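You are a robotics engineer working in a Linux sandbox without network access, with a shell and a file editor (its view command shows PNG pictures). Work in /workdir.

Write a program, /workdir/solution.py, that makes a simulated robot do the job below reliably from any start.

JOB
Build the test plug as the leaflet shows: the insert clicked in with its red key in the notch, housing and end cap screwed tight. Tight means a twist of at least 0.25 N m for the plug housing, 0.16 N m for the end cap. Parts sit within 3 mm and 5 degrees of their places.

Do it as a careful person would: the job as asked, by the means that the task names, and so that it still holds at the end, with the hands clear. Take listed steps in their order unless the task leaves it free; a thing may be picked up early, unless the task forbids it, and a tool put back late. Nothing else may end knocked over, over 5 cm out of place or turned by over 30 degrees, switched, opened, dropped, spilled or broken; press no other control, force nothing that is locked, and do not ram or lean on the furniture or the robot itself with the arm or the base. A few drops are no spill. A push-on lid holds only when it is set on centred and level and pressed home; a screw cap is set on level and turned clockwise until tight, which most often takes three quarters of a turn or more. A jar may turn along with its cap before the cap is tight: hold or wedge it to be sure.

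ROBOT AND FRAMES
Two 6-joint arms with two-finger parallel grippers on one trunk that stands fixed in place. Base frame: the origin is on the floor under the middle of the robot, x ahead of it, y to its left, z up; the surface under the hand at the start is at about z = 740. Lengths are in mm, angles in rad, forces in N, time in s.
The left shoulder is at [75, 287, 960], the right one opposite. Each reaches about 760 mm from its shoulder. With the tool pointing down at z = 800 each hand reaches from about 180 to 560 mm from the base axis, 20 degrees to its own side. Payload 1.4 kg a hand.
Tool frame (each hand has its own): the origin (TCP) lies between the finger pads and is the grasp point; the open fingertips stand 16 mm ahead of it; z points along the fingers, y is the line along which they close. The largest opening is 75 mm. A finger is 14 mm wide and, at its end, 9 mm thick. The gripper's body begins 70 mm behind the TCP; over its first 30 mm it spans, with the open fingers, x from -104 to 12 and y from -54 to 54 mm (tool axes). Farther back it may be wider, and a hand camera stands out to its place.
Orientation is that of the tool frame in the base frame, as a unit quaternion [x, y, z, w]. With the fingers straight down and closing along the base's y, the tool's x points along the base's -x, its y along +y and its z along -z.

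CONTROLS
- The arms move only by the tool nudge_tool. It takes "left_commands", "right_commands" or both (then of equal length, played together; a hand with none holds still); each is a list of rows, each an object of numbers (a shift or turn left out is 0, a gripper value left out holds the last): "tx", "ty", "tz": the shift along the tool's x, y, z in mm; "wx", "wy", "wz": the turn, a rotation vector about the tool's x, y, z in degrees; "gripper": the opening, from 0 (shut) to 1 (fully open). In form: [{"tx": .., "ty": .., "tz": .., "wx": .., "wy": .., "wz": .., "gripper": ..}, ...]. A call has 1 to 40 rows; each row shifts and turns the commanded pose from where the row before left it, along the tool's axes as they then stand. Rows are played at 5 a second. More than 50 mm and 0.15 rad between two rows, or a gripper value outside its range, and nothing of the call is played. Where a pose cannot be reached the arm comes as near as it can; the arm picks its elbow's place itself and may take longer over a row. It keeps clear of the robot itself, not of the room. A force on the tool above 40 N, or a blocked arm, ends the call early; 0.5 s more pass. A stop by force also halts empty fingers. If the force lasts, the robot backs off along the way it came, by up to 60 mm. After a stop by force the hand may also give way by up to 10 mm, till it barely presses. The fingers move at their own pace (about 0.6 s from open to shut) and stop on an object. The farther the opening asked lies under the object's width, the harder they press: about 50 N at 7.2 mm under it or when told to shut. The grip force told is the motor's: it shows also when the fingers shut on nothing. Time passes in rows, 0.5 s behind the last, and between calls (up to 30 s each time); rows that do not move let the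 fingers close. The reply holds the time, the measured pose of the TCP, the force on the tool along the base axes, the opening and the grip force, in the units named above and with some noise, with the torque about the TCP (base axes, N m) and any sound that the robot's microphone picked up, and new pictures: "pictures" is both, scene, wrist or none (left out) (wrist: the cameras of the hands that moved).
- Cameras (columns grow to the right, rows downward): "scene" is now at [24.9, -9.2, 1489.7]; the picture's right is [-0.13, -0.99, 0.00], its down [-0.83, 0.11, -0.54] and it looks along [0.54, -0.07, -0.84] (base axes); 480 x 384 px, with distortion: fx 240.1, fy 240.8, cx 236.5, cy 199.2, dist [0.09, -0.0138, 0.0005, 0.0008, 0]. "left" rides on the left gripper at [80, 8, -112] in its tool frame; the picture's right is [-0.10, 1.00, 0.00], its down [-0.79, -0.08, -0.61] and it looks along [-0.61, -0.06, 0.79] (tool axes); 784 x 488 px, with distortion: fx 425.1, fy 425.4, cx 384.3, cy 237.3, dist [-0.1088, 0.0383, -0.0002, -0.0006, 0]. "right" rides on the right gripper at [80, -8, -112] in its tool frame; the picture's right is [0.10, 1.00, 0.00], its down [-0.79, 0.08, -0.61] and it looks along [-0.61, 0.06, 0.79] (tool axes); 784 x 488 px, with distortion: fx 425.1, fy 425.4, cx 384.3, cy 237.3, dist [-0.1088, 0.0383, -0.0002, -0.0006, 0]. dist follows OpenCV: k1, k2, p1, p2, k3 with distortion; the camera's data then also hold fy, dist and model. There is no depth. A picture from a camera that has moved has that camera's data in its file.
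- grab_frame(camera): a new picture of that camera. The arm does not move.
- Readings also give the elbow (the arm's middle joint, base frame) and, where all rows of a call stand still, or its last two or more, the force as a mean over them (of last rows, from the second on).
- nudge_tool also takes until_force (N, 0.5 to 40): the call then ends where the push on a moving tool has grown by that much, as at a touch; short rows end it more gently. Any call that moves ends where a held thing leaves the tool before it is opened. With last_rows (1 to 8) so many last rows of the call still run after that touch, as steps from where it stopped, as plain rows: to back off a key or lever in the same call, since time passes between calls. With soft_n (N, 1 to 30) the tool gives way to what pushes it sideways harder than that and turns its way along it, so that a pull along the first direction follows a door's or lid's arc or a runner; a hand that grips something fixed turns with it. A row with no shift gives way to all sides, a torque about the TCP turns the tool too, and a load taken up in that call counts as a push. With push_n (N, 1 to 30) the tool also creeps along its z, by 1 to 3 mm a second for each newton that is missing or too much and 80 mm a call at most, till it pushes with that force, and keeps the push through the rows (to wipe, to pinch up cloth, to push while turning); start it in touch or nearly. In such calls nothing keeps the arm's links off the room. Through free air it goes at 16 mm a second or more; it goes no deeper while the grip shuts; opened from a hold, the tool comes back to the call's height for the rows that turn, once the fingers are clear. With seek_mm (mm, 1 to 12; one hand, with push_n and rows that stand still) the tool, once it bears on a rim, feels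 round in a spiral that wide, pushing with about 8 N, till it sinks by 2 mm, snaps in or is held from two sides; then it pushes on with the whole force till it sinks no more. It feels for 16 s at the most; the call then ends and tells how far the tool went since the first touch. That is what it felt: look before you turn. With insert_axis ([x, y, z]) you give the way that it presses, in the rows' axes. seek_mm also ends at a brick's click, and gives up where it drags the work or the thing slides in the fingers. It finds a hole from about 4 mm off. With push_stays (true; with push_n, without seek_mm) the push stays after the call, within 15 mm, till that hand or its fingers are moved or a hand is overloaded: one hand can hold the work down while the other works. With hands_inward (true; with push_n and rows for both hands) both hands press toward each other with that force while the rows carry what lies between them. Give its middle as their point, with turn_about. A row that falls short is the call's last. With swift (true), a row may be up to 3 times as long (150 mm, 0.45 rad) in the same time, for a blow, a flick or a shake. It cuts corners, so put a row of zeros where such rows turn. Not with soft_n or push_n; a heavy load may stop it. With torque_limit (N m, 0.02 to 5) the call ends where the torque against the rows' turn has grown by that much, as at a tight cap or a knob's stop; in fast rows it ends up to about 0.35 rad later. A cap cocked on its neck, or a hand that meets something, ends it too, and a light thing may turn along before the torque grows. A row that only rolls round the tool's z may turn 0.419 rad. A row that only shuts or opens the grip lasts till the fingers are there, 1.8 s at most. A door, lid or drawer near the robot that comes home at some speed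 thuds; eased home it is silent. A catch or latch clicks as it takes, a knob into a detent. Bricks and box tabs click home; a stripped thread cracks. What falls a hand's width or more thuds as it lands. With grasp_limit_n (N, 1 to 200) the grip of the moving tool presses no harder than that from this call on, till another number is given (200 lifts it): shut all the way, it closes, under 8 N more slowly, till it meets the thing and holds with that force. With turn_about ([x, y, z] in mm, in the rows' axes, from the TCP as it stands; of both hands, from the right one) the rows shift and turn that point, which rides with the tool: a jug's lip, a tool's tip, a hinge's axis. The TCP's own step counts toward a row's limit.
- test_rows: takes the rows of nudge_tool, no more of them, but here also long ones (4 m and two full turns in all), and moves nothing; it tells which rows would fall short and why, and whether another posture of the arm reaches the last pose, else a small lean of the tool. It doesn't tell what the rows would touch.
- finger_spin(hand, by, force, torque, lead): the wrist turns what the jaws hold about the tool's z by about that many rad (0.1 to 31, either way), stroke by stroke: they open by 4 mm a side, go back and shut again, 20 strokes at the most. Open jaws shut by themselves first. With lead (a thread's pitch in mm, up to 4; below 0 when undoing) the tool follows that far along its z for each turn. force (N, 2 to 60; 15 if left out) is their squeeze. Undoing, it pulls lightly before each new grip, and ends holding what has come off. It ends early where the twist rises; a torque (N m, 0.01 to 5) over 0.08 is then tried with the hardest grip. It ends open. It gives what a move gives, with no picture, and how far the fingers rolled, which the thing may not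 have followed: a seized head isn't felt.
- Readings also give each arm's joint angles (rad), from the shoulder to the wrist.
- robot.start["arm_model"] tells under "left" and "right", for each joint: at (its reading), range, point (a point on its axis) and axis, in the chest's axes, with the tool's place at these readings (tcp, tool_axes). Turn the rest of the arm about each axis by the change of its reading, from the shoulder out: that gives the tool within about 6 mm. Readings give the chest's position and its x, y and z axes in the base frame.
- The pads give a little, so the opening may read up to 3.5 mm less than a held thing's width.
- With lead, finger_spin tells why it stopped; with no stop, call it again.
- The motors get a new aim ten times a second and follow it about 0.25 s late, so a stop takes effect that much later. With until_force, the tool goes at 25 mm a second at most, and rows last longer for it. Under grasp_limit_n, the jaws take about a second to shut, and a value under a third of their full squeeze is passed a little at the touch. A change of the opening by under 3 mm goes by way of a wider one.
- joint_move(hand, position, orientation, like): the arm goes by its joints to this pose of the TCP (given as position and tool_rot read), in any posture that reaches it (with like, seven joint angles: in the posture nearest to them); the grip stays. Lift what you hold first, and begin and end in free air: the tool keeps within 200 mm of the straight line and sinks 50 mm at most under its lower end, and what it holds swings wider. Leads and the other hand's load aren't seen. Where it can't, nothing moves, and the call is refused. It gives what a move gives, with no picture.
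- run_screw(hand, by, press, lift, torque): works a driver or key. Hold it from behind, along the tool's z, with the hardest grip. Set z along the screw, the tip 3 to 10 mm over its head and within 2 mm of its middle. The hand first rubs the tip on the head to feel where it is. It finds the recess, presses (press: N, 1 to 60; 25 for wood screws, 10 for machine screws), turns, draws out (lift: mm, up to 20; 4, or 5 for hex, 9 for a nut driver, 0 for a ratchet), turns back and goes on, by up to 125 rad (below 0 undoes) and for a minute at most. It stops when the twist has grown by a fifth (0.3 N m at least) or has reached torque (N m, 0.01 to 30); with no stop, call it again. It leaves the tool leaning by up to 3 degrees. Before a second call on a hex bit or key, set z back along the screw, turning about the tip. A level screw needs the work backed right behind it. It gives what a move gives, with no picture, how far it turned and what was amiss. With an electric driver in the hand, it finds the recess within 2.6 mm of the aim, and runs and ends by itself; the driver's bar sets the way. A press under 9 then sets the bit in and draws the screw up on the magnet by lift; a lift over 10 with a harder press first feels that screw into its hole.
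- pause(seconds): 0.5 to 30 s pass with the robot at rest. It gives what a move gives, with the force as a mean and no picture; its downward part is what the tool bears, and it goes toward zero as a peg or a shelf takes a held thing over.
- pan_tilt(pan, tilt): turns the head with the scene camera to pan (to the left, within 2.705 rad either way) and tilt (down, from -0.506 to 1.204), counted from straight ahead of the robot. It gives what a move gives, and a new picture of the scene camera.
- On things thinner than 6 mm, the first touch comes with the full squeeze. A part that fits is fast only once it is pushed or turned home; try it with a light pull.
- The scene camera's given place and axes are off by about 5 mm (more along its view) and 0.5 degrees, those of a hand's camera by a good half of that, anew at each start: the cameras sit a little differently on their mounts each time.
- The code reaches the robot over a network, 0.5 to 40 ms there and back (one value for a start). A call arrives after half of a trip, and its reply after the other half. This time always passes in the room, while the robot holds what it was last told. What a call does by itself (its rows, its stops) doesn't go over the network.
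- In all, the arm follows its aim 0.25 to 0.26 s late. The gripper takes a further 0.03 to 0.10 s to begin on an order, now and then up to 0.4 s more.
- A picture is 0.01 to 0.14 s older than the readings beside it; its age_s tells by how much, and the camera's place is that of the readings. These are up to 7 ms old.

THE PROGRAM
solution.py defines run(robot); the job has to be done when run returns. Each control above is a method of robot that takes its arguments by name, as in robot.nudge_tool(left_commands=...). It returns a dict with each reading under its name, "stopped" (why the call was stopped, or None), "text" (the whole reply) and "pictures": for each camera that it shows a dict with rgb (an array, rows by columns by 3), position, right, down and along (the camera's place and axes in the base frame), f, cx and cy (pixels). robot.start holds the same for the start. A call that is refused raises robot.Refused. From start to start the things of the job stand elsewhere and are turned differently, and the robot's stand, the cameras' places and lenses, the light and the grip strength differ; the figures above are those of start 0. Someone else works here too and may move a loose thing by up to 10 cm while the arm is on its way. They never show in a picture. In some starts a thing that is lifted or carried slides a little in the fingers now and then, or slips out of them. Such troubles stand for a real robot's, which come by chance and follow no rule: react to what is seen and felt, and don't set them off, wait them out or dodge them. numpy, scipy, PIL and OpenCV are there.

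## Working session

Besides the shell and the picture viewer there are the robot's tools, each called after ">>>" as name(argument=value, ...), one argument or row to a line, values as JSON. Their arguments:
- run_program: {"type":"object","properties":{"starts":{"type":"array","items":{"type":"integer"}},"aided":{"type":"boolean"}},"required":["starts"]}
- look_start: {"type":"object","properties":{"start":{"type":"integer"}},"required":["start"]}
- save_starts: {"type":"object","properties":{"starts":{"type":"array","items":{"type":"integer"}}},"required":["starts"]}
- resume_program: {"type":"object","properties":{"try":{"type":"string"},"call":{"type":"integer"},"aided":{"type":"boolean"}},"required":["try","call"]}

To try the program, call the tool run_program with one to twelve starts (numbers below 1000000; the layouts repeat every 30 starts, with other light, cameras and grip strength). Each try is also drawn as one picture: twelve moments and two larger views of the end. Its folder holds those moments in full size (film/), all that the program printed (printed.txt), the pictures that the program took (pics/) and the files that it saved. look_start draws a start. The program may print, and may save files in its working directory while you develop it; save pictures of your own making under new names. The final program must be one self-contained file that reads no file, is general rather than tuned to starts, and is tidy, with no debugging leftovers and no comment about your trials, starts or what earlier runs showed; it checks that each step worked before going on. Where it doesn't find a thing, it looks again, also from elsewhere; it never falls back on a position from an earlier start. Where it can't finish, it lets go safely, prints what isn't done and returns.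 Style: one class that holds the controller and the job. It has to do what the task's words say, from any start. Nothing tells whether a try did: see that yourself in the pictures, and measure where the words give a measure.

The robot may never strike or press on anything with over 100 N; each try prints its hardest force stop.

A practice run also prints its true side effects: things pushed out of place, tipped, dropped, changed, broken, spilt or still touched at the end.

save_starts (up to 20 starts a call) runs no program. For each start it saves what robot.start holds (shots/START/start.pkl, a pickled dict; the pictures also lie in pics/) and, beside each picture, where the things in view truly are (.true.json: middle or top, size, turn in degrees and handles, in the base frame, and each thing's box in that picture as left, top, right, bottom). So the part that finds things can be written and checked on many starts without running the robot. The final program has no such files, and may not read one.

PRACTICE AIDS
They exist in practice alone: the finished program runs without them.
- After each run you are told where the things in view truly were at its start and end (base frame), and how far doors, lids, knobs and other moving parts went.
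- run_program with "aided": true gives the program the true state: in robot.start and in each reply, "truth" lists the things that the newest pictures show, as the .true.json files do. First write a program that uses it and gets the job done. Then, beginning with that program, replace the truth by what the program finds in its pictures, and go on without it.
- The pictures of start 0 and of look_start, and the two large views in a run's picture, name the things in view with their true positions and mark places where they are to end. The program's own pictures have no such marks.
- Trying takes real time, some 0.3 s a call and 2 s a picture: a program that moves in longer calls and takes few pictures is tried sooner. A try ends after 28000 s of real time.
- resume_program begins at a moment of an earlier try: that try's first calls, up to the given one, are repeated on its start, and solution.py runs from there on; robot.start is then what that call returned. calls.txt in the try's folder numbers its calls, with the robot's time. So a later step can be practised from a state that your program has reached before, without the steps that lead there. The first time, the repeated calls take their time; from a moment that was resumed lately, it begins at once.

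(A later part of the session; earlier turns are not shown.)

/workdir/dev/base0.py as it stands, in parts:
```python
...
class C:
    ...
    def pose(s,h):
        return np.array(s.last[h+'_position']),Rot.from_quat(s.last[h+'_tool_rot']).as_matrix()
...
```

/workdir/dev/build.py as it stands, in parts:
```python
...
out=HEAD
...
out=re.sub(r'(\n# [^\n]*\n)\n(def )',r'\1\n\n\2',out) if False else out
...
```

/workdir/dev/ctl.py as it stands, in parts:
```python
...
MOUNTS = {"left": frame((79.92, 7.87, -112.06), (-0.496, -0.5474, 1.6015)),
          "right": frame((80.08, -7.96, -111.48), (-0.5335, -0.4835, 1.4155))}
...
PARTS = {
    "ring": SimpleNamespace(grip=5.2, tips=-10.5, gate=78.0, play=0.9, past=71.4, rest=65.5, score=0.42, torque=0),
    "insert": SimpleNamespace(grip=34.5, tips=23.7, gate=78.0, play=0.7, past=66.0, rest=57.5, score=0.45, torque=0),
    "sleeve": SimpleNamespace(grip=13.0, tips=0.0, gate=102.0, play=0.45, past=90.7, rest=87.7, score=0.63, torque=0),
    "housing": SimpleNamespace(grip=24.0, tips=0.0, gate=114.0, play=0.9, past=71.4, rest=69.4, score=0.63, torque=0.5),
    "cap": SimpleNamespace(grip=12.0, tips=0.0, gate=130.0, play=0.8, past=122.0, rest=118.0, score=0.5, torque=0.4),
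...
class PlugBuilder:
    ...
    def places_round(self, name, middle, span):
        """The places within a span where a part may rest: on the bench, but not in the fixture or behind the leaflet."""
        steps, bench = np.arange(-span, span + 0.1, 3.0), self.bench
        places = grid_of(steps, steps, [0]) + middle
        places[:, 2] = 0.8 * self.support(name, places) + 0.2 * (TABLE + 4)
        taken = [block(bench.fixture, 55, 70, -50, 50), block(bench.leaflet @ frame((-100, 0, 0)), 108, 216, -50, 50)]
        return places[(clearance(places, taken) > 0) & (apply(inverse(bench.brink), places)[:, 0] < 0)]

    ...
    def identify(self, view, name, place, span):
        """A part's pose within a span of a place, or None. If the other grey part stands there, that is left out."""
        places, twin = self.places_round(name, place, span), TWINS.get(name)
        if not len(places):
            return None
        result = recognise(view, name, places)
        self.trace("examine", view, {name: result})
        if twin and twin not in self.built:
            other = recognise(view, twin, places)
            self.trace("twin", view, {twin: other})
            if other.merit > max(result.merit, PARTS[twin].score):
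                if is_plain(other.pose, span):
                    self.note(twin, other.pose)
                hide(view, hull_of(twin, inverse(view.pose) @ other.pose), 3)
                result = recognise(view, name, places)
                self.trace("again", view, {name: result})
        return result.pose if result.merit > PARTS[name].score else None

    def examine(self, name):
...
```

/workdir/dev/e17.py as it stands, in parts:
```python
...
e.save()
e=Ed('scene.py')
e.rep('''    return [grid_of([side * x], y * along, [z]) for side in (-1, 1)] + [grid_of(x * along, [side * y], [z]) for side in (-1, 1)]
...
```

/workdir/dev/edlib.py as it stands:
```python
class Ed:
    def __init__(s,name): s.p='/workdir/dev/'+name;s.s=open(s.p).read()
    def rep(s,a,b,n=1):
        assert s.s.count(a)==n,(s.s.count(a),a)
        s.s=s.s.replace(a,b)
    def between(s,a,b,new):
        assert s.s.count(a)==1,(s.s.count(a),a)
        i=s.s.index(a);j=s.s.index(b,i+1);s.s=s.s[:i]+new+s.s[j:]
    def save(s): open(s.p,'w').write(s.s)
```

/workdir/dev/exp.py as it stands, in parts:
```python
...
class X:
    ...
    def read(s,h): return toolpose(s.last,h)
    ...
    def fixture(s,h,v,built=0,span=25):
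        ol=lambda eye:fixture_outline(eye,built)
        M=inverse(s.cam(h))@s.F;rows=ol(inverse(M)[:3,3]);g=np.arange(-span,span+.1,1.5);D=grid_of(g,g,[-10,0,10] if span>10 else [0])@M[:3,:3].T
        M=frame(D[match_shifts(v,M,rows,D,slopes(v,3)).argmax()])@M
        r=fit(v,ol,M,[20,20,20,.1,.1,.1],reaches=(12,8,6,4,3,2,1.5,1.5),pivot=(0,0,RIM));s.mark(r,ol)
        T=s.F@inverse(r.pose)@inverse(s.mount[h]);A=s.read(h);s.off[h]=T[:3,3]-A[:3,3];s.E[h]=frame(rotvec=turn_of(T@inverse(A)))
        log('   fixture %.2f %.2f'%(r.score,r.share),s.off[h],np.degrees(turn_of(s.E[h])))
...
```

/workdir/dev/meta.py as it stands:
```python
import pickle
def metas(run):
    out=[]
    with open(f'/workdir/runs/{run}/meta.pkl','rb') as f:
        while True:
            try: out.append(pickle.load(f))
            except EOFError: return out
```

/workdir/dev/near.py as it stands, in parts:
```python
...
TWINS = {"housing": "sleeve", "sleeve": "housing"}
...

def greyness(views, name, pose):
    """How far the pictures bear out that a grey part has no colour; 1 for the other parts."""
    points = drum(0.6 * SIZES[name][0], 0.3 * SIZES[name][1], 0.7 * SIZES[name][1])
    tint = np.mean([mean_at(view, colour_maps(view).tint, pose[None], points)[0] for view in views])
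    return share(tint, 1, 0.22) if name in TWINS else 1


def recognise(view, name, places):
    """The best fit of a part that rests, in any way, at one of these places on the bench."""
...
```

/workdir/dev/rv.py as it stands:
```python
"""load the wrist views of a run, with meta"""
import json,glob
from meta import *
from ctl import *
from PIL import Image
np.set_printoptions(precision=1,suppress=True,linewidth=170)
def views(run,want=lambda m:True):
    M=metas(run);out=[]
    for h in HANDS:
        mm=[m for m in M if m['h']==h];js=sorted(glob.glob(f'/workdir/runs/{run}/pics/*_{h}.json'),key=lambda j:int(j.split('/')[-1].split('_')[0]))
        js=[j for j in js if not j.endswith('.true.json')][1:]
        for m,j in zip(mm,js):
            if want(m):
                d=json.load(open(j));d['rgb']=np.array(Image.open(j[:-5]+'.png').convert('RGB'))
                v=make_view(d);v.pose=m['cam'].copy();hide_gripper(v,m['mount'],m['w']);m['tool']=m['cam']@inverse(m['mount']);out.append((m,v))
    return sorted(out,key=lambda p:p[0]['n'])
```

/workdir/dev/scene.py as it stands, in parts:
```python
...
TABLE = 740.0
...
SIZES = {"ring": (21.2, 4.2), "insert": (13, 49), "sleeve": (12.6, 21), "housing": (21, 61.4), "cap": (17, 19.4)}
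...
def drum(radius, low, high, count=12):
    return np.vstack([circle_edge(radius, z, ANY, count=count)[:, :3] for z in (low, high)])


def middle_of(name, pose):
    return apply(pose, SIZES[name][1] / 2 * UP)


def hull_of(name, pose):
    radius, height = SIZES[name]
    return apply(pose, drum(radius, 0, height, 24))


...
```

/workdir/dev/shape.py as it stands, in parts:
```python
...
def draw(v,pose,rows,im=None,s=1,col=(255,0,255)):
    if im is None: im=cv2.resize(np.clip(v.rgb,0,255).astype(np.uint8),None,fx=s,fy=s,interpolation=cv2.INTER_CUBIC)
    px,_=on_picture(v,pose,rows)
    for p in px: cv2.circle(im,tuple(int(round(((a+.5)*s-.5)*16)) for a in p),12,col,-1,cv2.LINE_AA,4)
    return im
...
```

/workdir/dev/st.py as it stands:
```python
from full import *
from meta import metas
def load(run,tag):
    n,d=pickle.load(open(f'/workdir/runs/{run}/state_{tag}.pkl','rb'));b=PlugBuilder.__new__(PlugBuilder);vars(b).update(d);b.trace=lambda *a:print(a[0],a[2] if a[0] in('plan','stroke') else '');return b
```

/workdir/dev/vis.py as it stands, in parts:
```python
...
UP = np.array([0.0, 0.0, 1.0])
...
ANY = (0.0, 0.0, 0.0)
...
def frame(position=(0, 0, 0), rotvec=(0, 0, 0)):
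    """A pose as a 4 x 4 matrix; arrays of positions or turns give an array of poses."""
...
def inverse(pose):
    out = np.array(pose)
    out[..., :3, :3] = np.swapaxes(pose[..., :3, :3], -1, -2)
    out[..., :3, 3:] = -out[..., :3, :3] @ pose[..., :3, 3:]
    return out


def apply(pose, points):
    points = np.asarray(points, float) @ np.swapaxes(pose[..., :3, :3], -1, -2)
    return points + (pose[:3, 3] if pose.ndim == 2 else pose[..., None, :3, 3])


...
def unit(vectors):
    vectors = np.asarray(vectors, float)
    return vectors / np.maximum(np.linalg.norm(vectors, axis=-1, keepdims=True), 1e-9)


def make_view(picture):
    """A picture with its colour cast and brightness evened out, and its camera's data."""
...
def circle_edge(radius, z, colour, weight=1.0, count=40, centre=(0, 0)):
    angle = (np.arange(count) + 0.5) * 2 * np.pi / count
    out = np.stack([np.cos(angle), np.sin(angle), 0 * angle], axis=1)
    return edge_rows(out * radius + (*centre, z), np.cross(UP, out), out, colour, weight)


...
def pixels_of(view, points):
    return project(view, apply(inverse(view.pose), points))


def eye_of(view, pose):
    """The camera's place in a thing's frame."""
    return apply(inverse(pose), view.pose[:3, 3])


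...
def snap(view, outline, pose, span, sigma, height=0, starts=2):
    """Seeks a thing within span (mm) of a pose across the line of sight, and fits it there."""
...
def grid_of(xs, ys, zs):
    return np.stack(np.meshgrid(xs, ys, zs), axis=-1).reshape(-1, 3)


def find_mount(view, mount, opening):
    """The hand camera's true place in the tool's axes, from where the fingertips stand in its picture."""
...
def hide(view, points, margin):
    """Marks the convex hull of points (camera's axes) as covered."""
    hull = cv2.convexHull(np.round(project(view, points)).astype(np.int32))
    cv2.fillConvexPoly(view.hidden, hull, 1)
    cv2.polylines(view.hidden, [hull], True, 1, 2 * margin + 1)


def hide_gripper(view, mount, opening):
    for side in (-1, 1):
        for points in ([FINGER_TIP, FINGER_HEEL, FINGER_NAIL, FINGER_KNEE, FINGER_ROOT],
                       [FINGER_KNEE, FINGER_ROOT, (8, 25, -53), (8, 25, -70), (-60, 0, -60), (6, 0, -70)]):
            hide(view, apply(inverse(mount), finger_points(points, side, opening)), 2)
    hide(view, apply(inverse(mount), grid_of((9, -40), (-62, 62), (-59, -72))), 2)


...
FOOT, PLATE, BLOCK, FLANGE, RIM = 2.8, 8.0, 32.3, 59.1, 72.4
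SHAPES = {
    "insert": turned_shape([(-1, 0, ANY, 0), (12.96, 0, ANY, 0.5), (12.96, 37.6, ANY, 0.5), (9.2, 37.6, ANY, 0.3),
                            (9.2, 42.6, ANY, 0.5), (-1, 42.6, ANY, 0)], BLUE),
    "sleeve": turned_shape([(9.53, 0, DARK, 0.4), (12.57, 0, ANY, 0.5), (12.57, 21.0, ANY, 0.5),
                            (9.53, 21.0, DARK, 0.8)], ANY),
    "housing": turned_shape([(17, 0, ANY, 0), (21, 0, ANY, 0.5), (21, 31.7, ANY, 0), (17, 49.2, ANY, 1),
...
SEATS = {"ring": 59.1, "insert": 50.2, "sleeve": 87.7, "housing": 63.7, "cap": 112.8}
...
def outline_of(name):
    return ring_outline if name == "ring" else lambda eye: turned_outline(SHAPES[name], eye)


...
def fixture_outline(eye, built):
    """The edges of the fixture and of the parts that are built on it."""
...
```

View /workdir/runs/059_start303/film.png

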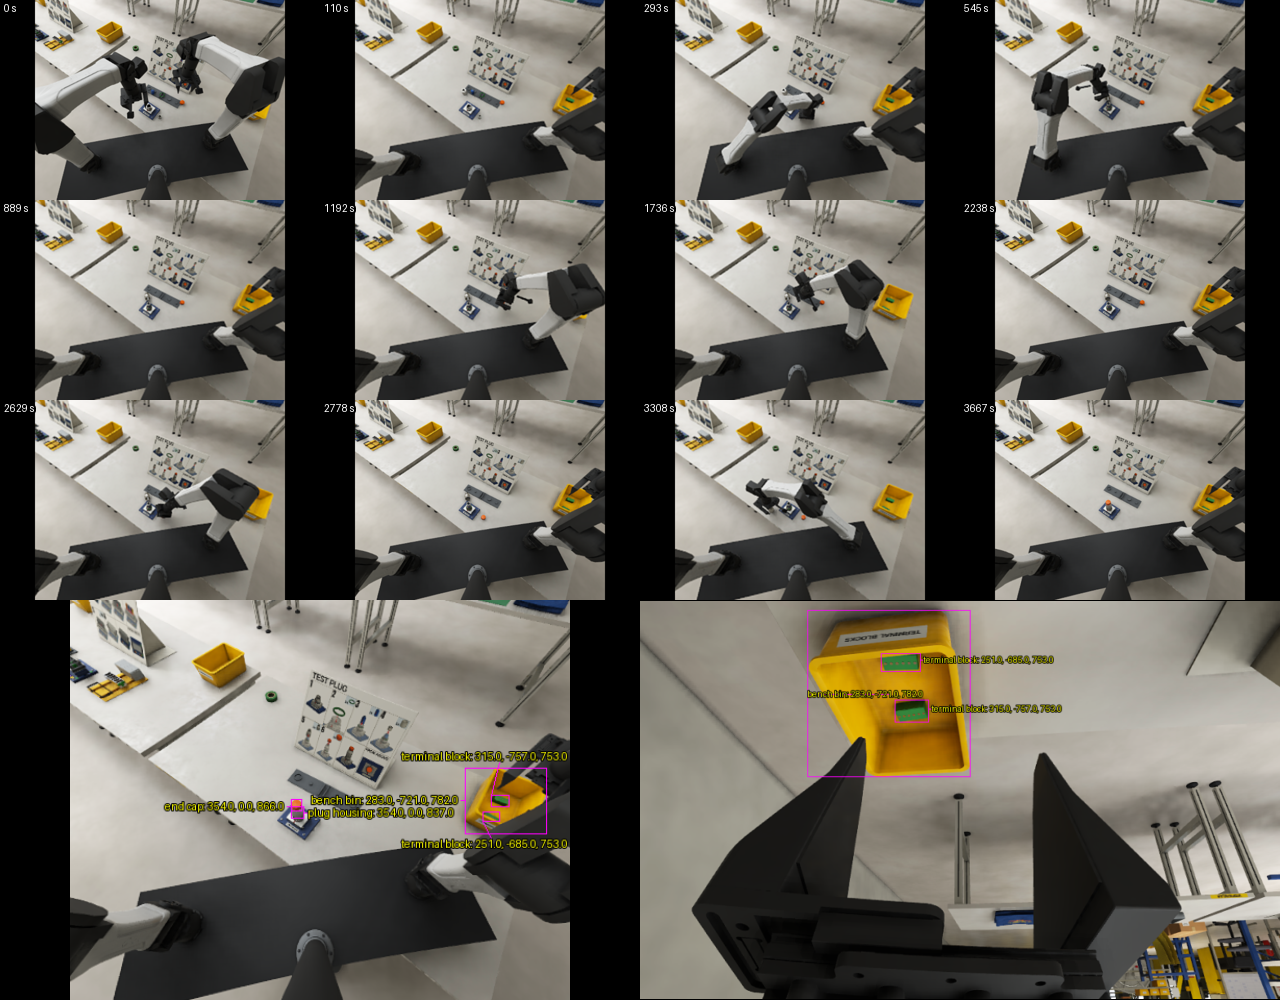

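```bash
cd /workdir; python3 - <<'E'
import json,glob
js=sorted([j for j in glob.glob('runs/059_start303/pics/*.json') if not j.endswith('true.json')],key=lambda j:int(j.split('/')[-1].split('_')[0]))
print(list(json.load(open(js[5])).keys()))
print(' '.join(j.split('/')[-1][:-5].replace('_scene','S').replace('_left','l').replace('_right','r') for j in js))
L=[l.split() for l in open('runs/059_start303/calls.txt')]
print(' '.join(l[0]+':'+l[1].split('.')[0] for l in L if 'grab' in l[-1])[:2400])
E
ls runs/059_start303/pics | grep true | head -3
```

```text
['position', 'right', 'down', 'along', 'f', 'cx', 'cy', 'fy', 'dist', 'model', 'age_s']
000l 000S 000r 004S 005S 008l 011l 014l 016l 020l 023S 026l 031r 034r 036r 039r 042r 044r 046r 054r 056r 059r 061r 065r 068S 070r 073r 075r 077r 083r 086r 088r 090r 092r 098r 100S 102r 106l 108l 110l 115l 117l 120l 122l 126l 128S 130l 132l 135l 137l 145l 147l 149l 150l 153S 155l 157l 161r 164S 166r 168r 171S 173r 177l 179S 181l 185r 189r 191r 194r 195r 198S 200r 202r 206l 208S 210l 212l 216r 218S 220r 223l 226S 228l 231r 234r 237l 240l 242l 244l 248r 251l 255r 257r 260r 263l 265l 268l 271r 275l 277l 279l 281l 286l 288l 290l 291l 293S 295l 298r 300S 302r 304r 306S 308r 311l 313S 315l 318r 320r 322r 325r 327r 330l 332l 335l 338r 340r 343l 346l 348l 351r 354l 357l 359l 361l 365l 367l 369l 370l 373S 375l 378r 380S 382r 384r 386r 388S 390r 392r 394S 396r 399l 401l 404r 406r 409r 411r 414l 416l 419r 421r 423r 425r 432r 437r 441S 443r 445r 447S 449r 451r 453r 455S 457r 459r 461S 463r 465r 467r 469r 471r 473r 476l 479r 482r 484r 486r 489l 491l 493l 495l 497l 499l 501l 506l 508l 511r 512r 515l 517l 519l 523l 530l 533r 535r 537r 539r 543r 551r 554l 556l 558l 562l 564l 566l 568l 572l 574l 616l 618S 620l 622l 624l 626l 633l 635l 637l 639l 643l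 645l 681l
3:12 4:14 6:22 8:29 10:36 12:41 14:64 16:90 18:99 21:115 23:122 25:128 27:136 29:144 31:148 33:150 39:167 41:171 43:176 45:178 49:182 51:189 53:197 55:209 57:212 59:215 64:229 66:234 68:239 70:243 72:245 77:251 79:258 81:265 84:285 86:288 88:291 92:300 94:305 96:310 98:313 102:318 104:324 106:331 108:339 110:342 112:345 119:361 121:367 123:375 124:405 126:412 128:419 130:428 133:452 135:470 137:477 139:494 141:513 143:521 146:544 148:560 150:568 153:591 157:610 159:616 161:625 162:655 164:662 166:671 168:693 171:712 173:736 175:745 177:771 180:805 182:830 184:840 187:869 189:889 191:898 194:927 196:946 199:974 201:997 203:1019 205:1044 208:1075 211:1105 214:1138 216:1166 218:1191 221:1221 223:1245 225:1266 228:1300 231:1335 233:1358 235:1380 237:1400 241:1428 243:1436 245:1442 246:1472 248:1478 250:1487 253:1517 255:1537 257:1545 259:1564 261:1585 263:1593 266:1622 268:1643 270:1652 273:1679 275:1698 277:1716 279:1736 281:1762 284:1795 286:1815 288:1839 291:1867 293:1893 296:1928 298:1952 300:1978 303:2012 306:2043 308:2066 310:2088 312:2107 316:2131 318:2136 320:2142 321:2172 323:2180 325:2187 328:2215 330:2238 332:2245 334:2268 336:2279 338:2303 340:2311 342:2335 344:2359 346:2366 349:2396 351:2416 354:2445 356:2466 358:2494 360:2519 363:2546 365:2570 368:2591 370:2608 372:2612 374:2615 380:2630 385:2644 389:2654 391:2660 393:2679 395:2701 397:2707 399:2730 401:2752 403:2777 405:2783 407:2797 409:2816 411:2822 413:2840 415:2855 417:2871 419:2883 421:2903 424:2931 427:2961 429:2977 431:2993 433:3012 436:3037 438:3056 440:3071 442:3085 444:3100 446:3113 448:3128 452:3146 454:3151 457:3164 458:3194 461:3219 463:3222 465:3225 469:3234 476:3248 479:3264 481:3277 483:3280 485:3283 489:3294 496:3308 499:3323 501:3326 503:3329 507:3337 509:3342 511:3347 513:3353 517:3357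 519:3361 560:3491 562:3500 564:3509 566:3515 568:3518 570:3521 577:3537 579:3542 581:3547 583:3550 587:3554 589:3558 625:3660
```

```bash
cd /workdir; rm -f view/a.png; python3 dev/mont.py 059_start303 153-206 -c 5 -s 0.4
```

```text
(no output)
```

View /workdir/view/a.png

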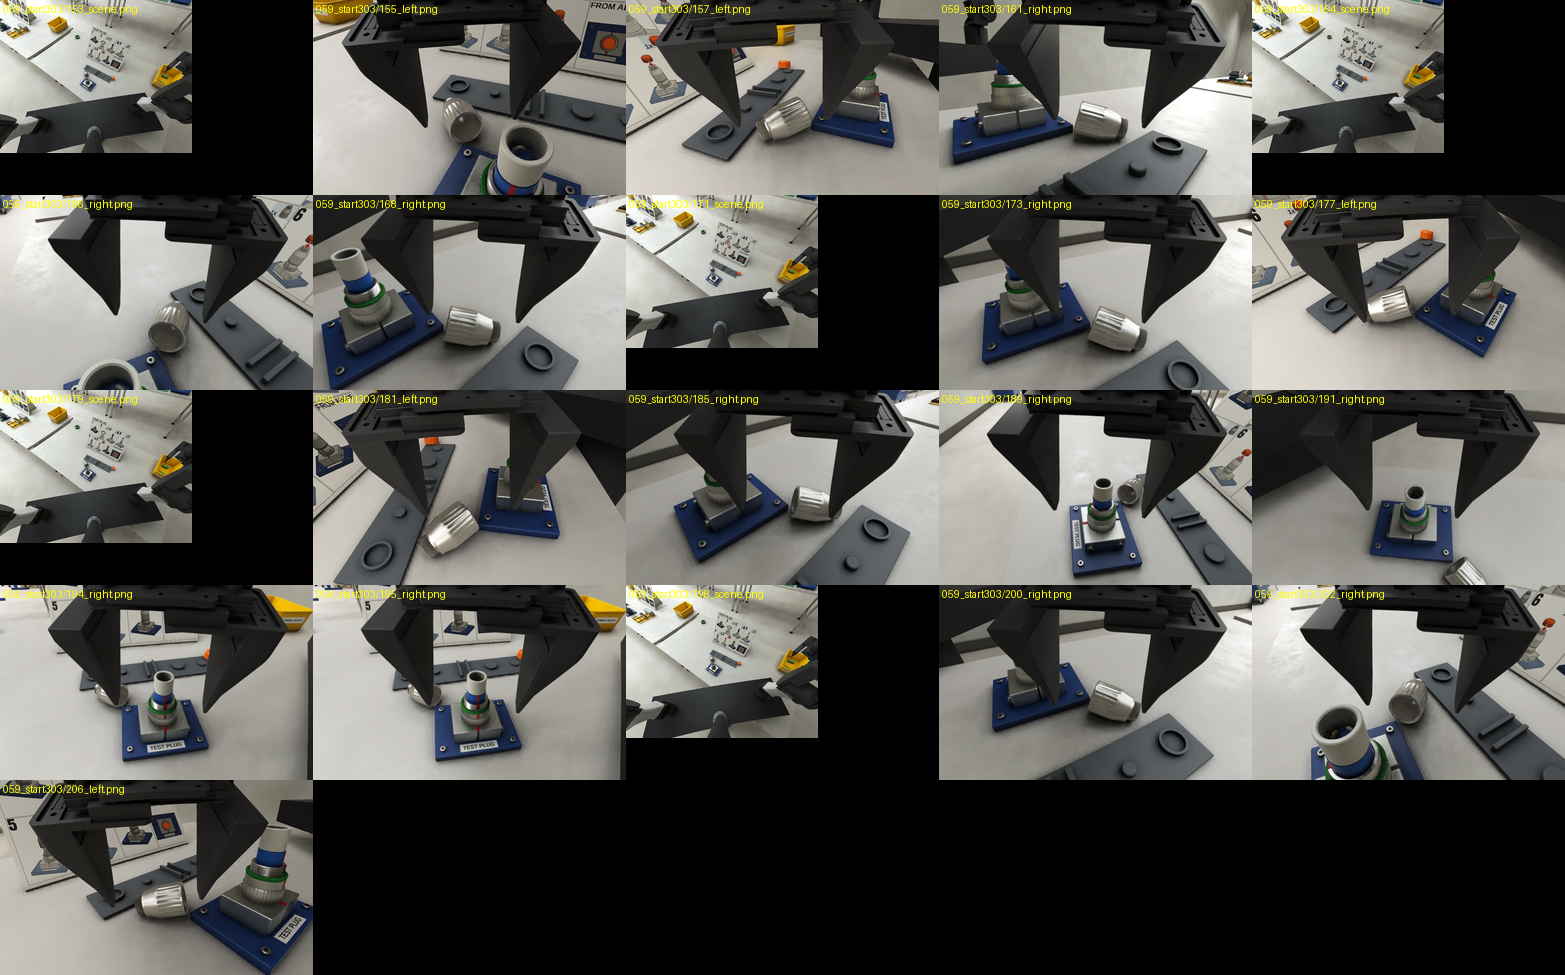

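```bash
cd /workdir; rm -f view/a.png; python3 dev/mont.py 059_start303 130-150 -c 4 -s 0.45; sed -n 124,147p runs/059_start303/calls.txt | tr '\n' ';'; cat dev/trec.py | head -40
```

```text
124 405.9 s grab_frame;125 412.6 s nudge_tool;126 412.7 s grab_frame;127 419.9 s nudge_tool;128 419.9 s grab_frame;129 428.3 s nudge_tool;130 428.4 s grab_frame;131 445.6 s nudge_tool;132 452.3 s nudge_tool;133 452.4 s grab_frame;134 470.5 s nudge_tool;135 470.5 s grab_frame;136 477.9 s nudge_tool;137 477.9 s grab_frame;138 494.9 s nudge_tool;139 494.9 s grab_frame;140 513.2 s nudge_tool;141 513.3 s grab_frame;142 521.4 s nudge_tool;143 521.4 s grab_frame;144 538.1 s nudge_tool;145 544.6 s nudge_tool;146 544.7 s grab_frame;147 560.2 s nudge_tool;"""recognise on recorded examine views: narrow, wide (part 80 mm off), and with the part masked (phantoms)"""
from rv import *
import re,time,sys
from st import load
rng=np.random.default_rng(0);N={n[0]:n for n in PARTS}
for run in sys.argv[1:]:
    ex={int(m[1]):N[m[2]] for m in re.finditer(r'^(\d+) examine . (\w) ',open(f'/workdir/runs/{run}/out.txt').read(),re.M)}
    b=load(run,'insert')
    for m,v in views(run,lambda m:m['n'] in ex)[:9]:
        name=ex[m['n']];T=m['truth'].get(name)
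        if not T or name in m['built']: continue
        c=np.array(T['centre'],float);out=[];t=time.time();a=rng.uniform(0,6.28)
        for off,span,mask in ((rng.uniform(-12,12,3),42,0),(80*np.array([np.cos(a),np.sin(a),0]),110,0),(0*c,110,1)):
            if mask:
                if name not in TWINS and name!='insert': continue
                for k in (TWINS if name in TWINS else [name]):
                    if k in m['truth']: hide(v,apply(inverse(v.pose)@frame(np.array(m['truth'][k]['centre'])),drum(SIZES[k][0]+14,-SIZES[k][1]/2-12,SIZES[k][1]/2+12)),3)
            r=recognise(v,name,b.places_round(name,c+off,span));out.append('%.2f e%3.0f z%5.2f'%(r.merit,np.linalg.norm(middle_of(name,r.pose)-c),r.pose[2,2]))
        print(run[4:],m['n'],name[:4],'t%d'%T['tilt'],' | '.join(out),'%.0fs'%(time.time()-t),flush=True)
```

View /workdir/view/a.png

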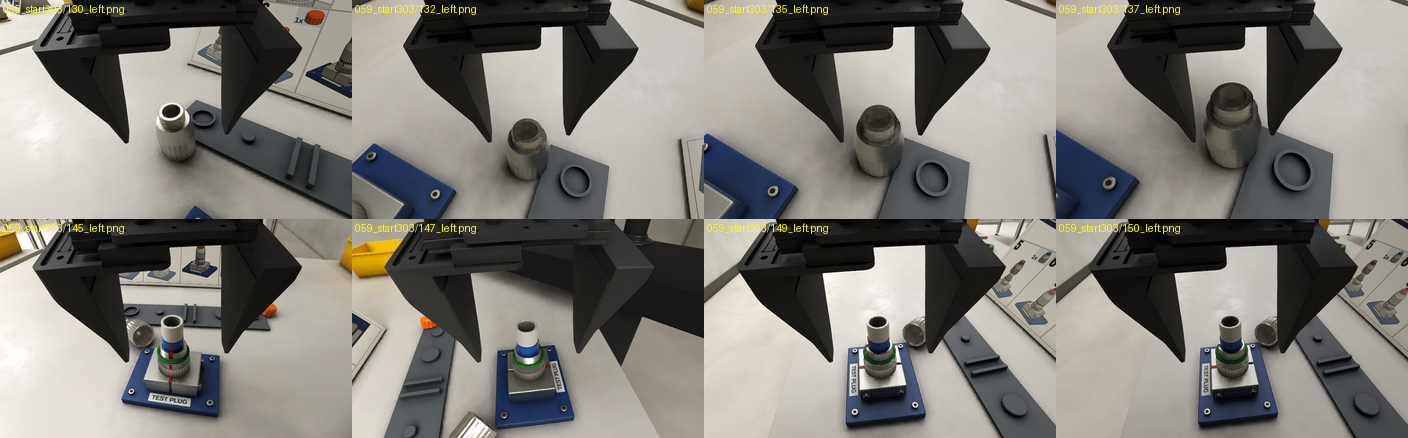

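```bash
cd /workdir; cat > dev/raw.py <<'E'
"""views from an unlogged run; the camera is set right by the fixture"""
from rv import *
from shape import draw
def raw_view(run,n,fixture,built,opening=75.):
    j=[j for j in glob.glob(f'/workdir/runs/{run}/pics/{n:03d}_*.json') if 'true' not in j][0];h=j[:-5].split('_')[-1]
    def load(j):
        d=json.load(open(j));d['rgb']=np.array(Image.open(j[:-5]+'.png').convert('RGB'));return make_view(d)
    key=(run,h)
    if key not in M_: M_[key]=find_mount(load(f'/workdir/runs/{run}/pics/000_{h}.json'),MOUNTS[h],75)
    v=load(j);v.pose=v.pose@inverse(MOUNTS[h])@M_[key];hide_gripper(v,M_[key],opening);ol=lambda eye:fixture_outline(eye,built)
    r=snap(v,ol,fixture,30,(15,15,15,.08,.08,.08),RIM,4)
    if r.score>.5 and r.share>.2: v.pose=fixture@inverse(r.pose)@v.pose
    return v,r
M_={}
def tile(v,name,pose,text,half=110):
    im=draw(v,pose,outline_of(name)(eye_of(v,pose)),None,1);u=np.clip(pixels_of(v,middle_of(name,pose)).astype(int),0,(783,487))
    im=np.pad(im,((half,half),(half,half),(0,0)))[u[1]:u[1]+2*half,u[0]:u[0]+2*half][::-1,::-1,::-1].copy();cv2.putText(im,text,(2,14),0,.5,(0,0,255),1);return im
def sheet(ims,cols=7):
    ims=ims+[0*ims[0]]*(-len(ims)%cols);cv2.imwrite('/workdir/view/a.png',np.vstack([np.hstack(ims[i:i+cols]) for i in range(0,len(ims),cols)]))
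E
cat > dev/t303.py <<'E'
from raw import *
import pickle
B,F,L,K=pickle.load(open('/workdir/dev/scenes.pkl','rb'))[3]
F=frame((354,0,742.8),UP*np.radians(135));built={k:SEATS[k] for k in ('ring','insert','sleeve')}
ims=[];V={}
for n in (155,157,161,166,168,173,177,181,185,189,200,202,206):
    v,f=raw_view('059_start303',n,F,built);steps=np.arange(-42,43,3.);pl=grid_of(steps,steps,[0])+(450,30,TABLE+.8)
    r=recognise(v,'housing',pl);V[n]=v
    print(n,'f %.2f/%.2f'%(f.score,f.share),'m %.2f s %.2f/%.2f g %.2f'%(r.merit,r.score,r.share,greyness([v],'housing',r.pose)),middle_of('housing',r.pose),r.pose[:3,2]*10,flush=True)
    ims.append(tile(v,'housing',r.pose,'%d %.2f'%(n,r.merit)))
sheet(ims);pickle.dump(V,open('/workdir/dev/v303.pkl','wb'))
E
rm -f view/a.png; python3 dev/t303.py
```

```text
155 f 0.71/0.64 m 0.67 s 0.82/1.00 g 1.00 [473.18   4.02 760.42] [ 9.76  0.54 -2.12]
157 f 0.78/0.41 m 0.55 s 0.58/1.00 g 1.00 [490.09   2.92 775.85] [-2.92 -3.38  8.95]
161 f 0.73/0.48 m 0.53 s 0.58/1.00 g 1.00 [470.97 -11.9  772.72] [-1.92  1.83  9.64]
166 f 0.70/0.27 m 0.47 s 0.47/1.00 g 1.00 [451.03  -0.3  776.38] [-2.18 -1.32  9.67]
168 f 0.76/0.89 m 0.44 s 0.53/1.00 g 1.00 [474.43   5.31 756.96] [ 9.83 -1.61  0.86]
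173 f 0.81/0.46 m 0.57 s 0.72/1.00 g 1.00 [473.12   3.74 760.7 ] [ 9.69  0.73 -2.35]
177 f 0.82/0.39 m 0.47 s 0.48/1.00 g 1.00 [452.81  31.12 773.89] [0.93 2.47 9.65]
181 f 0.85/0.46 m 0.53 s 0.65/1.00 g 1.00 [473.71   4.55 761.53] [ 9.87  1.01 -1.23]
185 f 0.86/0.43 m 0.43 s 0.44/1.00 g 1.00 [459.47 -18.47 770.9 ] [-0.22 -0.4   9.99]
189 f 0.78/1.00 m 0.49 s 0.49/1.00 g 1.00 [406.81  34.76 777.55] [-1.94 -1.64  9.67]
200 f 0.81/0.41 m 0.47 s 0.58/0.91 g 1.00 [474.61   1.52 762.75] [ 9.94 -0.87 -0.73]
202 f 0.68/0.63 m 0.64 s 0.78/1.00 g 1.00 [473.58   4.03 760.03] [ 9.76  0.57 -2.1 ]
206 f 0.68/0.88 m 0.50 s 0.55/0.91 g 1.00 [446.92 -15.51 774.75] [ 3.64 -3.09  8.78]
```

View /workdir/view/a.png

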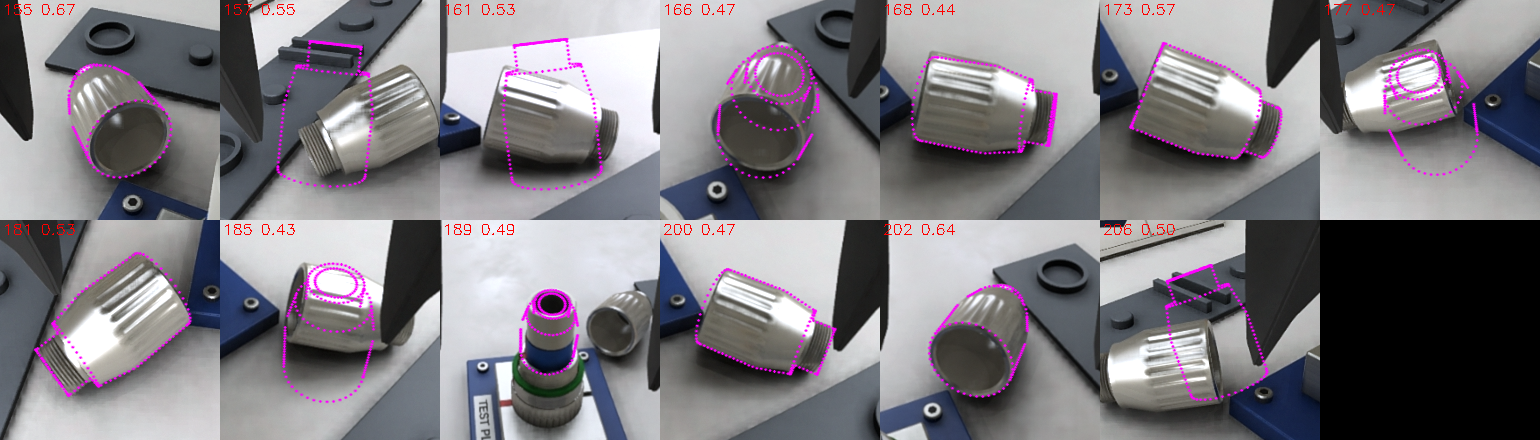

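```bash
cd /workdir; grep -n "hull_of\|resting_poses" dev/{vis,scene,near,room,ctl}.py | cut -c1-170; cat > dev/e18.py <<'E'
from edlib import Ed
e=Ed('scene.py')
e.rep('''    radius, height = SIZES[name]
    return apply(pose, drum(radius, 0, height, 24))
''','''    """Points that span a part: a drum, or the housing with its cone."""
    radius, height = SIZES[name]
    corners = SHAPES[name].corners[[1, 2, 3, 5]] if name == "housing" else ((radius, 0), (radius, height))
    return apply(pose, np.vstack([circle_edge(*corner, ANY, count=24)[:, :3] for corner in corners]))
''')
e.save()
e=Ed('near.py')
e.between('    radius, height = SIZES[name]\n    leans = [(0, 1)','\n\ndef greyness','''    own = {"ring": [(0.7, 16), (1.15, 24)], "cap": [(np.pi, 1)], "housing": [(np.pi / 2 + 0.22, 24), (np.pi, 1)]}
    groups = []
    for lean, count in [(0, 1), (0.28, 8), (np.pi / 2, 24)] + own.get(name, []):
        pose = frame(rotvec=(0, lean, 0)) @ frame(-SIZES[name][1] / 2 * UP)
        turns = np.outer(np.arange(count) * 2 * np.pi / count, UP)
        groups.append(frame(-hull_of(name, pose)[:, 2].min() * UP, turns) @ pose)
    return groups
''')
e.save()
E
python3 dev/e18.py; cat > dev/t303b.py <<'E'
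from raw import *
import pickle
V=pickle.load(open('/workdir/dev/v303.pkl','rb'));ims=[]
for n,v in V.items():
    steps=np.arange(-42,43,3.);pl=grid_of(steps,steps,[0])+(458,20,TABLE+.8)
    r=recognise(v,'housing',pl)
    print(n,'m %.2f s %.2f/%.2f'%(r.merit,r.score,r.share),middle_of('housing',r.pose),r.pose[:3,2]*10,flush=True)
    ims.append(tile(v,'housing',r.pose,'%d %.2f'%(n,r.merit)))
sheet(ims)
E
rm -f view/a.png; python3 dev/t303b.py
```

```text
dev/scene.py:120:def hull_of(name, pose):
dev/near.py:56:def resting_poses(name):
dev/near.py:77:    for group in resting_poses(name):
dev/ctl.py:264:            balls = np.vstack([balls, np.pad(hull_of(self.held.name, self.held.pose)[::3], ((0, 0), (0, 1)))])
dev/ctl.py:497:        self.loose[name] = self.known[name] = raised(pose, floor - hull_of(name, pose)[:, 2].min())
dev/ctl.py:512:                hide(view, hull_of(twin, inverse(view.pose) @ other.pose), 3)
dev/ctl.py:620:            for lying in resting_poses(name)[2][::3]:
dev/ctl.py:661:        points = np.vstack([hull_of(self.held.name, self.held.pose), fingertips(self.held.name) + UP])
dev/ctl.py:724:        hide(view, hull_of(held.name, inverse(view.pose) @ tool @ held.pose), 3)
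dev/ctl.py:898:        hide(rest, hull_of(name, inverse(view.pose) @ self.bench.fixture @ seat), 8)
155 m 0.71 s 0.82/1.00 [473.17   4.03 760.43] [ 9.76  0.54 -2.13]
157 m 0.67 s 0.77/1.00 [472.85   2.92 760.25] [ 9.7   0.15 -2.41]
161 m 0.58 s 0.66/1.00 [472.76   3.9  760.52] [ 9.77  0.38 -2.1 ]
166 m 0.64 s 0.74/1.00 [473.46   4.06 760.04] [ 9.76  0.55 -2.1 ]
168 m 0.62 s 0.72/1.00 [472.78   3.99 760.25] [ 9.7   0.72 -2.33]
173 m 0.62 s 0.72/1.00 [473.11   3.75 760.67] [ 9.69  0.72 -2.36]
177 m 0.68 s 0.79/0.75 [473.15   4.8  761.27] [ 9.73  0.38 -2.26]
181 m 0.65 s 0.75/1.00 [473.52   4.04 760.81] [ 9.75  0.41 -2.19]
185 m 0.55 s 0.64/0.92 [474.71  -9.85 762.28] [ 7.38 -6.34 -2.31]
189 m 0.49 s 0.49/1.00 [409.73  36.09 776.13] [-2.3  -1.68  9.59]
200 m 0.63 s 0.74/0.91 [473.1    3.95 760.52] [ 9.7   0.73 -2.33]
202 m 0.68 s 0.78/1.00 [473.56   4.02 760.02] [ 9.76  0.56 -2.11]
206 m 0.64 s 0.74/1.00 [473.04   4.14 760.55] [ 9.75  0.32 -2.19]
```

View /workdir/view/a.png

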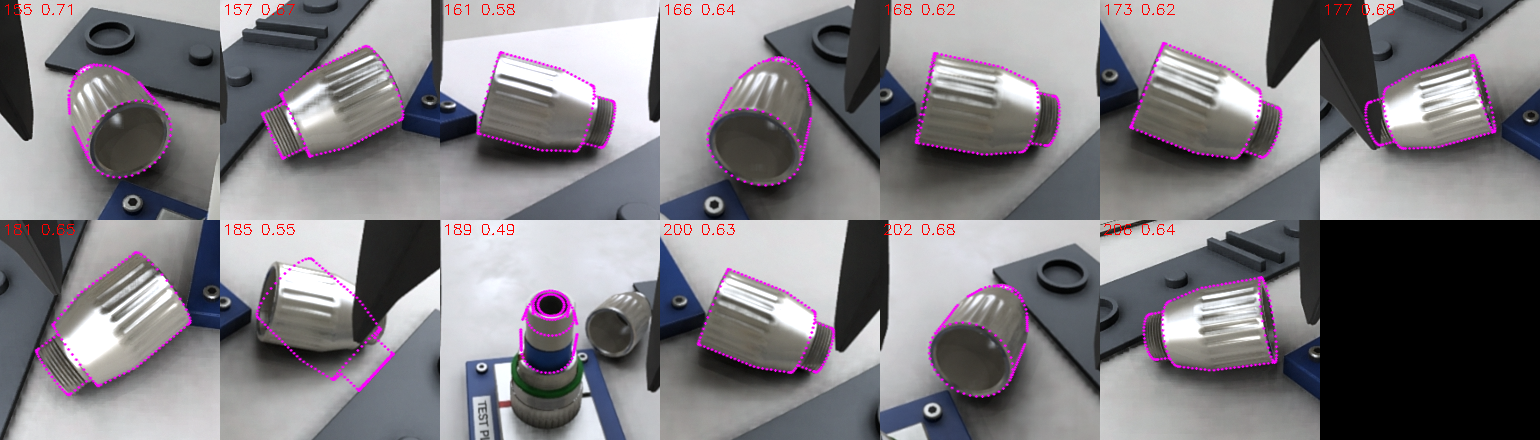

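```bash
cd /workdir; cat > dev/tphan.py <<'E'
"""phantom merits of the grey parts, with the true ones masked"""
from rv import *
import re,time,sys
from st import load
for run in sys.argv[1:]:
    ex=[int(m[1]) for m in re.finditer(r'^(\d+) examine',open(f'/workdir/runs/{run}/out.txt').read(),re.M)]
    b=load(run,'insert');out=[]
    for m,v in views(run,lambda m:m['n'] in ex)[:6]:
        d=v.pose[:3,:3]@unit([0,-.12,1]);c=v.pose[:3,3]+d*(TABLE+18-v.pose[2,3])/d[2]
        for k in TWINS:
            if k in m['truth'] and k not in m['built']: hide(v,apply(inverse(v.pose)@frame(np.array(m['truth'][k]['centre'])),drum(SIZES[k][0]+14,-SIZES[k][1]/2-12,SIZES[k][1]/2+12)),3)
        for name in TWINS:
            r=recognise(v,name,b.places_round(name,c,110));out.append('%s%.2f%s'%(name[0],r.merit,'^' if r.pose[2,2]>.8 else '_'))
    print(run[4:],*out,flush=True)
E
(timeout 560 python3 dev/tphan.py 058_start167 058_start182 058_start188 > /tmp/p1.txt 2>&1 &  timeout 560 python3 dev/tphan.py 058_start202 058_start210 058_start193 > /tmp/p2.txt 2>&1; wait); cat /tmp/p1.txt /tmp/p2.txt
```

```text
start167 h0.48_ s0.50^ h0.47_ s0.42^ h0.50_ s0.41^ h0.40_ s0.33^ h0.51_ s0.73^ h0.54_ s0.37^
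start182 h0.48^ s0.43^ h0.60^ s0.71^ h0.41_ s0.40_ h0.50^ s0.71^ h0.48^ s0.22_ h0.62^ s0.70^
start188 h0.58_ s0.67_ h0.45^ s0.60_ h0.37_ s0.49_ h0.52_ s0.55_ h0.33_ s0.37^ h0.49_ s0.56_
start202 h0.58^ s0.53_ h0.46^ s0.40^ h0.55^ s0.45^ h0.56^ s0.66_ h0.45^ s0.50^ h0.37_ s0.28^
start210 h0.41_ s0.64_ h0.37^ s0.36^ h0.52^ s0.79^ h0.43^ s0.45^ h0.57^ s0.24_ h0.43_ s0.31^
start193 h0.49^ s0.28^ h0.49_ s0.42^ h0.44^ s0.45^ h0.46_ s0.31^ h0.50_ s0.67_ h0.50^ s0.30_
```

```bash
cd /workdir; cat > dev/tphan2.py <<'E'
from raw import *
import re,time,sys
from st import load
ims=[]
for run,idx in (('058_start167',[4]),('058_start182',[1,3,5]),('058_start188',[0,1,3,5]),('058_start202',[0,3]),('058_start210',[0,2]),('058_start193',[4])):
    ex=[int(m[1]) for m in re.finditer(r'^(\d+) examine',open(f'/workdir/runs/{run}/out.txt').read(),re.M)]
    b=load(run,'insert');V=views(run,lambda m:m['n'] in ex)
    for i in idx:
        m,v=V[i];d=v.pose[:3,:3]@unit([0,-.12,1]);c=v.pose[:3,3]+d*(TABLE+18-v.pose[2,3])/d[2]
        for k in TWINS:
            if k in m['truth'] and k not in m['built']: hide(v,apply(inverse(v.pose)@frame(np.array(m['truth'][k]['centre'])),drum(SIZES[k][0]+14,-SIZES[k][1]/2-12,SIZES[k][1]/2+12)),3)
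        r=recognise(v,'sleeve',b.places_round('sleeve',c,110));v.rgb[v.hidden>0]*=.6;ims.append(tile(v,'sleeve',r.pose,'%s %d %.2f/%.2f'%(run[-3:],m['n'],r.merit,r.share)))
sheet(ims)
E
rm -f view/a.png; python3 dev/tphan2.py
```

```text
(no output)
```

View /workdir/view/a.png

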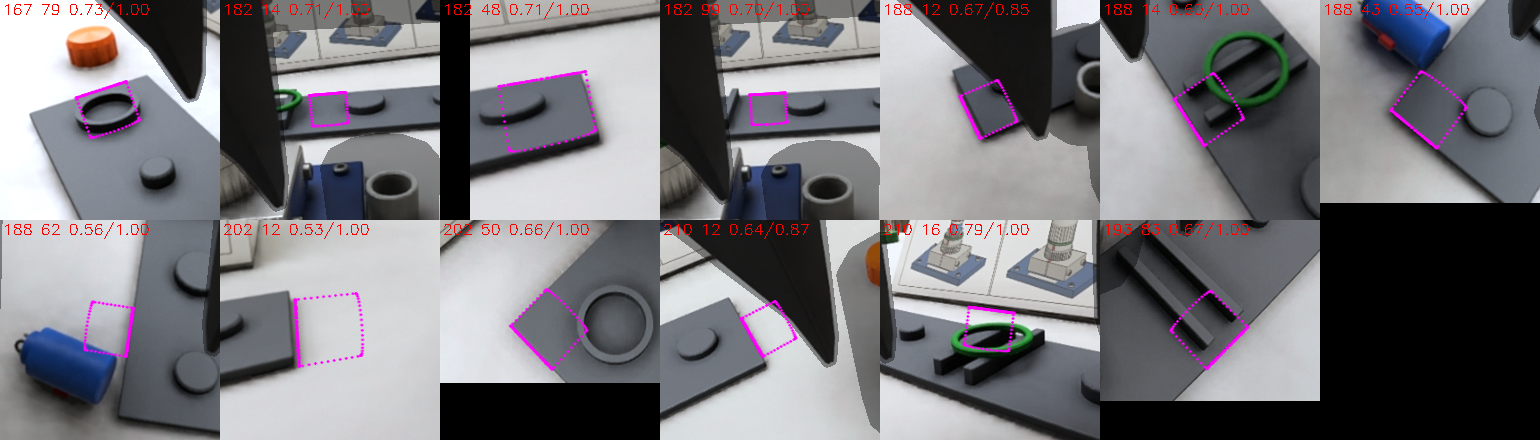

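```bash
cd /workdir; cat > dev/tlie4.py <<'E'
from raw import *
import pickle,os
out=[];ims=[]
for d in sorted(glob.glob('/workdir/runs/0[345]*')):
    run=d.split('/')[-1]
    if not os.path.exists(d+'/meta.pkl'): continue
    try: M=metas(run)
    except Exception: continue
    for name in ('sleeve','housing'):
        def want(m):
            t=m['truth'].get(name)
            if not t or m['held'] or t.get('tilt',0)<50 or t['centre'][2]>775: return False
            p=apply(inverse(m['cam']),t['centre']);return 170<p[2]<300 and abs(p[0])<130 and abs(p[1])<80
        try:
            if not any(want(m) for m in M): continue
            V=views(run,want)
        except Exception as e: continue
        for m,v in V[:6]:
            t=m['truth'][name];steps=np.arange(-21,22,3.);pl=grid_of(steps,steps,[0])+(*t['centre'][:2],TABLE+1)
            r=recognise(v,name,pl);ims.append(tile(v,name,r.pose,'%s %d %.2f t%d'%(run[-3:],m['n'],r.merit,t['tilt']),75))
            v.rgb=v.rgb.astype(np.float16);out.append((run,name,m['n'],t,v,r))
pickle.dump(out,open('/workdir/dev/lie_grey.pkl','wb'));print(len(out));sheet(ims,10)
E
rm -f view/a.png; python3 dev/tlie4.py
```

```text
6
```

View /workdir/view/a.png

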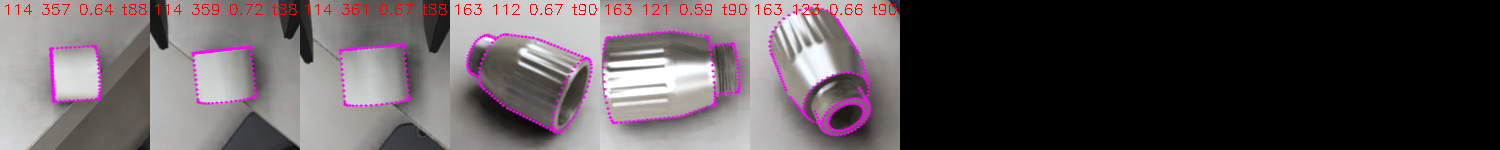

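```bash
cd /workdir; cat > dev/e19.py <<'E'
from edlib import Ed
e=Ed('ctl.py')
e.rep('''        return result.pose if result.merit > PARTS[name].score else None
''','''        least = PARTS[name].score if result.pose[2, 2] > 0.8 else min(PARTS[name].score, 0.57)
        return result.pose if result.merit > least else None
''')
e.save()
E
python3 dev/e19.py
rm -f view/a.png; python3 dev/mont.py 059_start303 425-574 -c 9 -s 0.22
```

```text
(no output)
```

View /workdir/view/a.png

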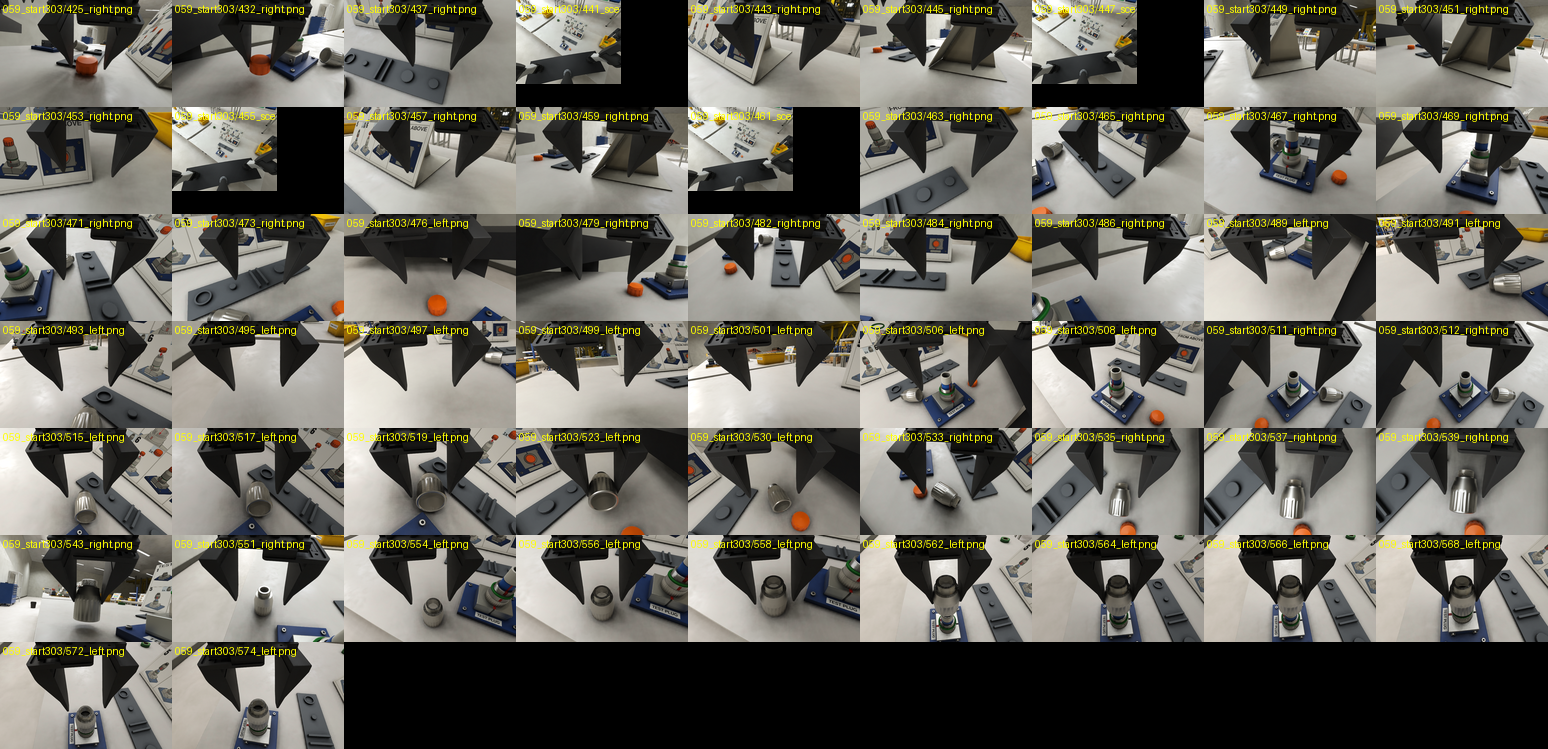

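```bash
cd /workdir; rm -f view/a.png; python3 dev/mont.py 059_start303 399-425 -c 4 -s 0.42
```

```text
(no output)
```

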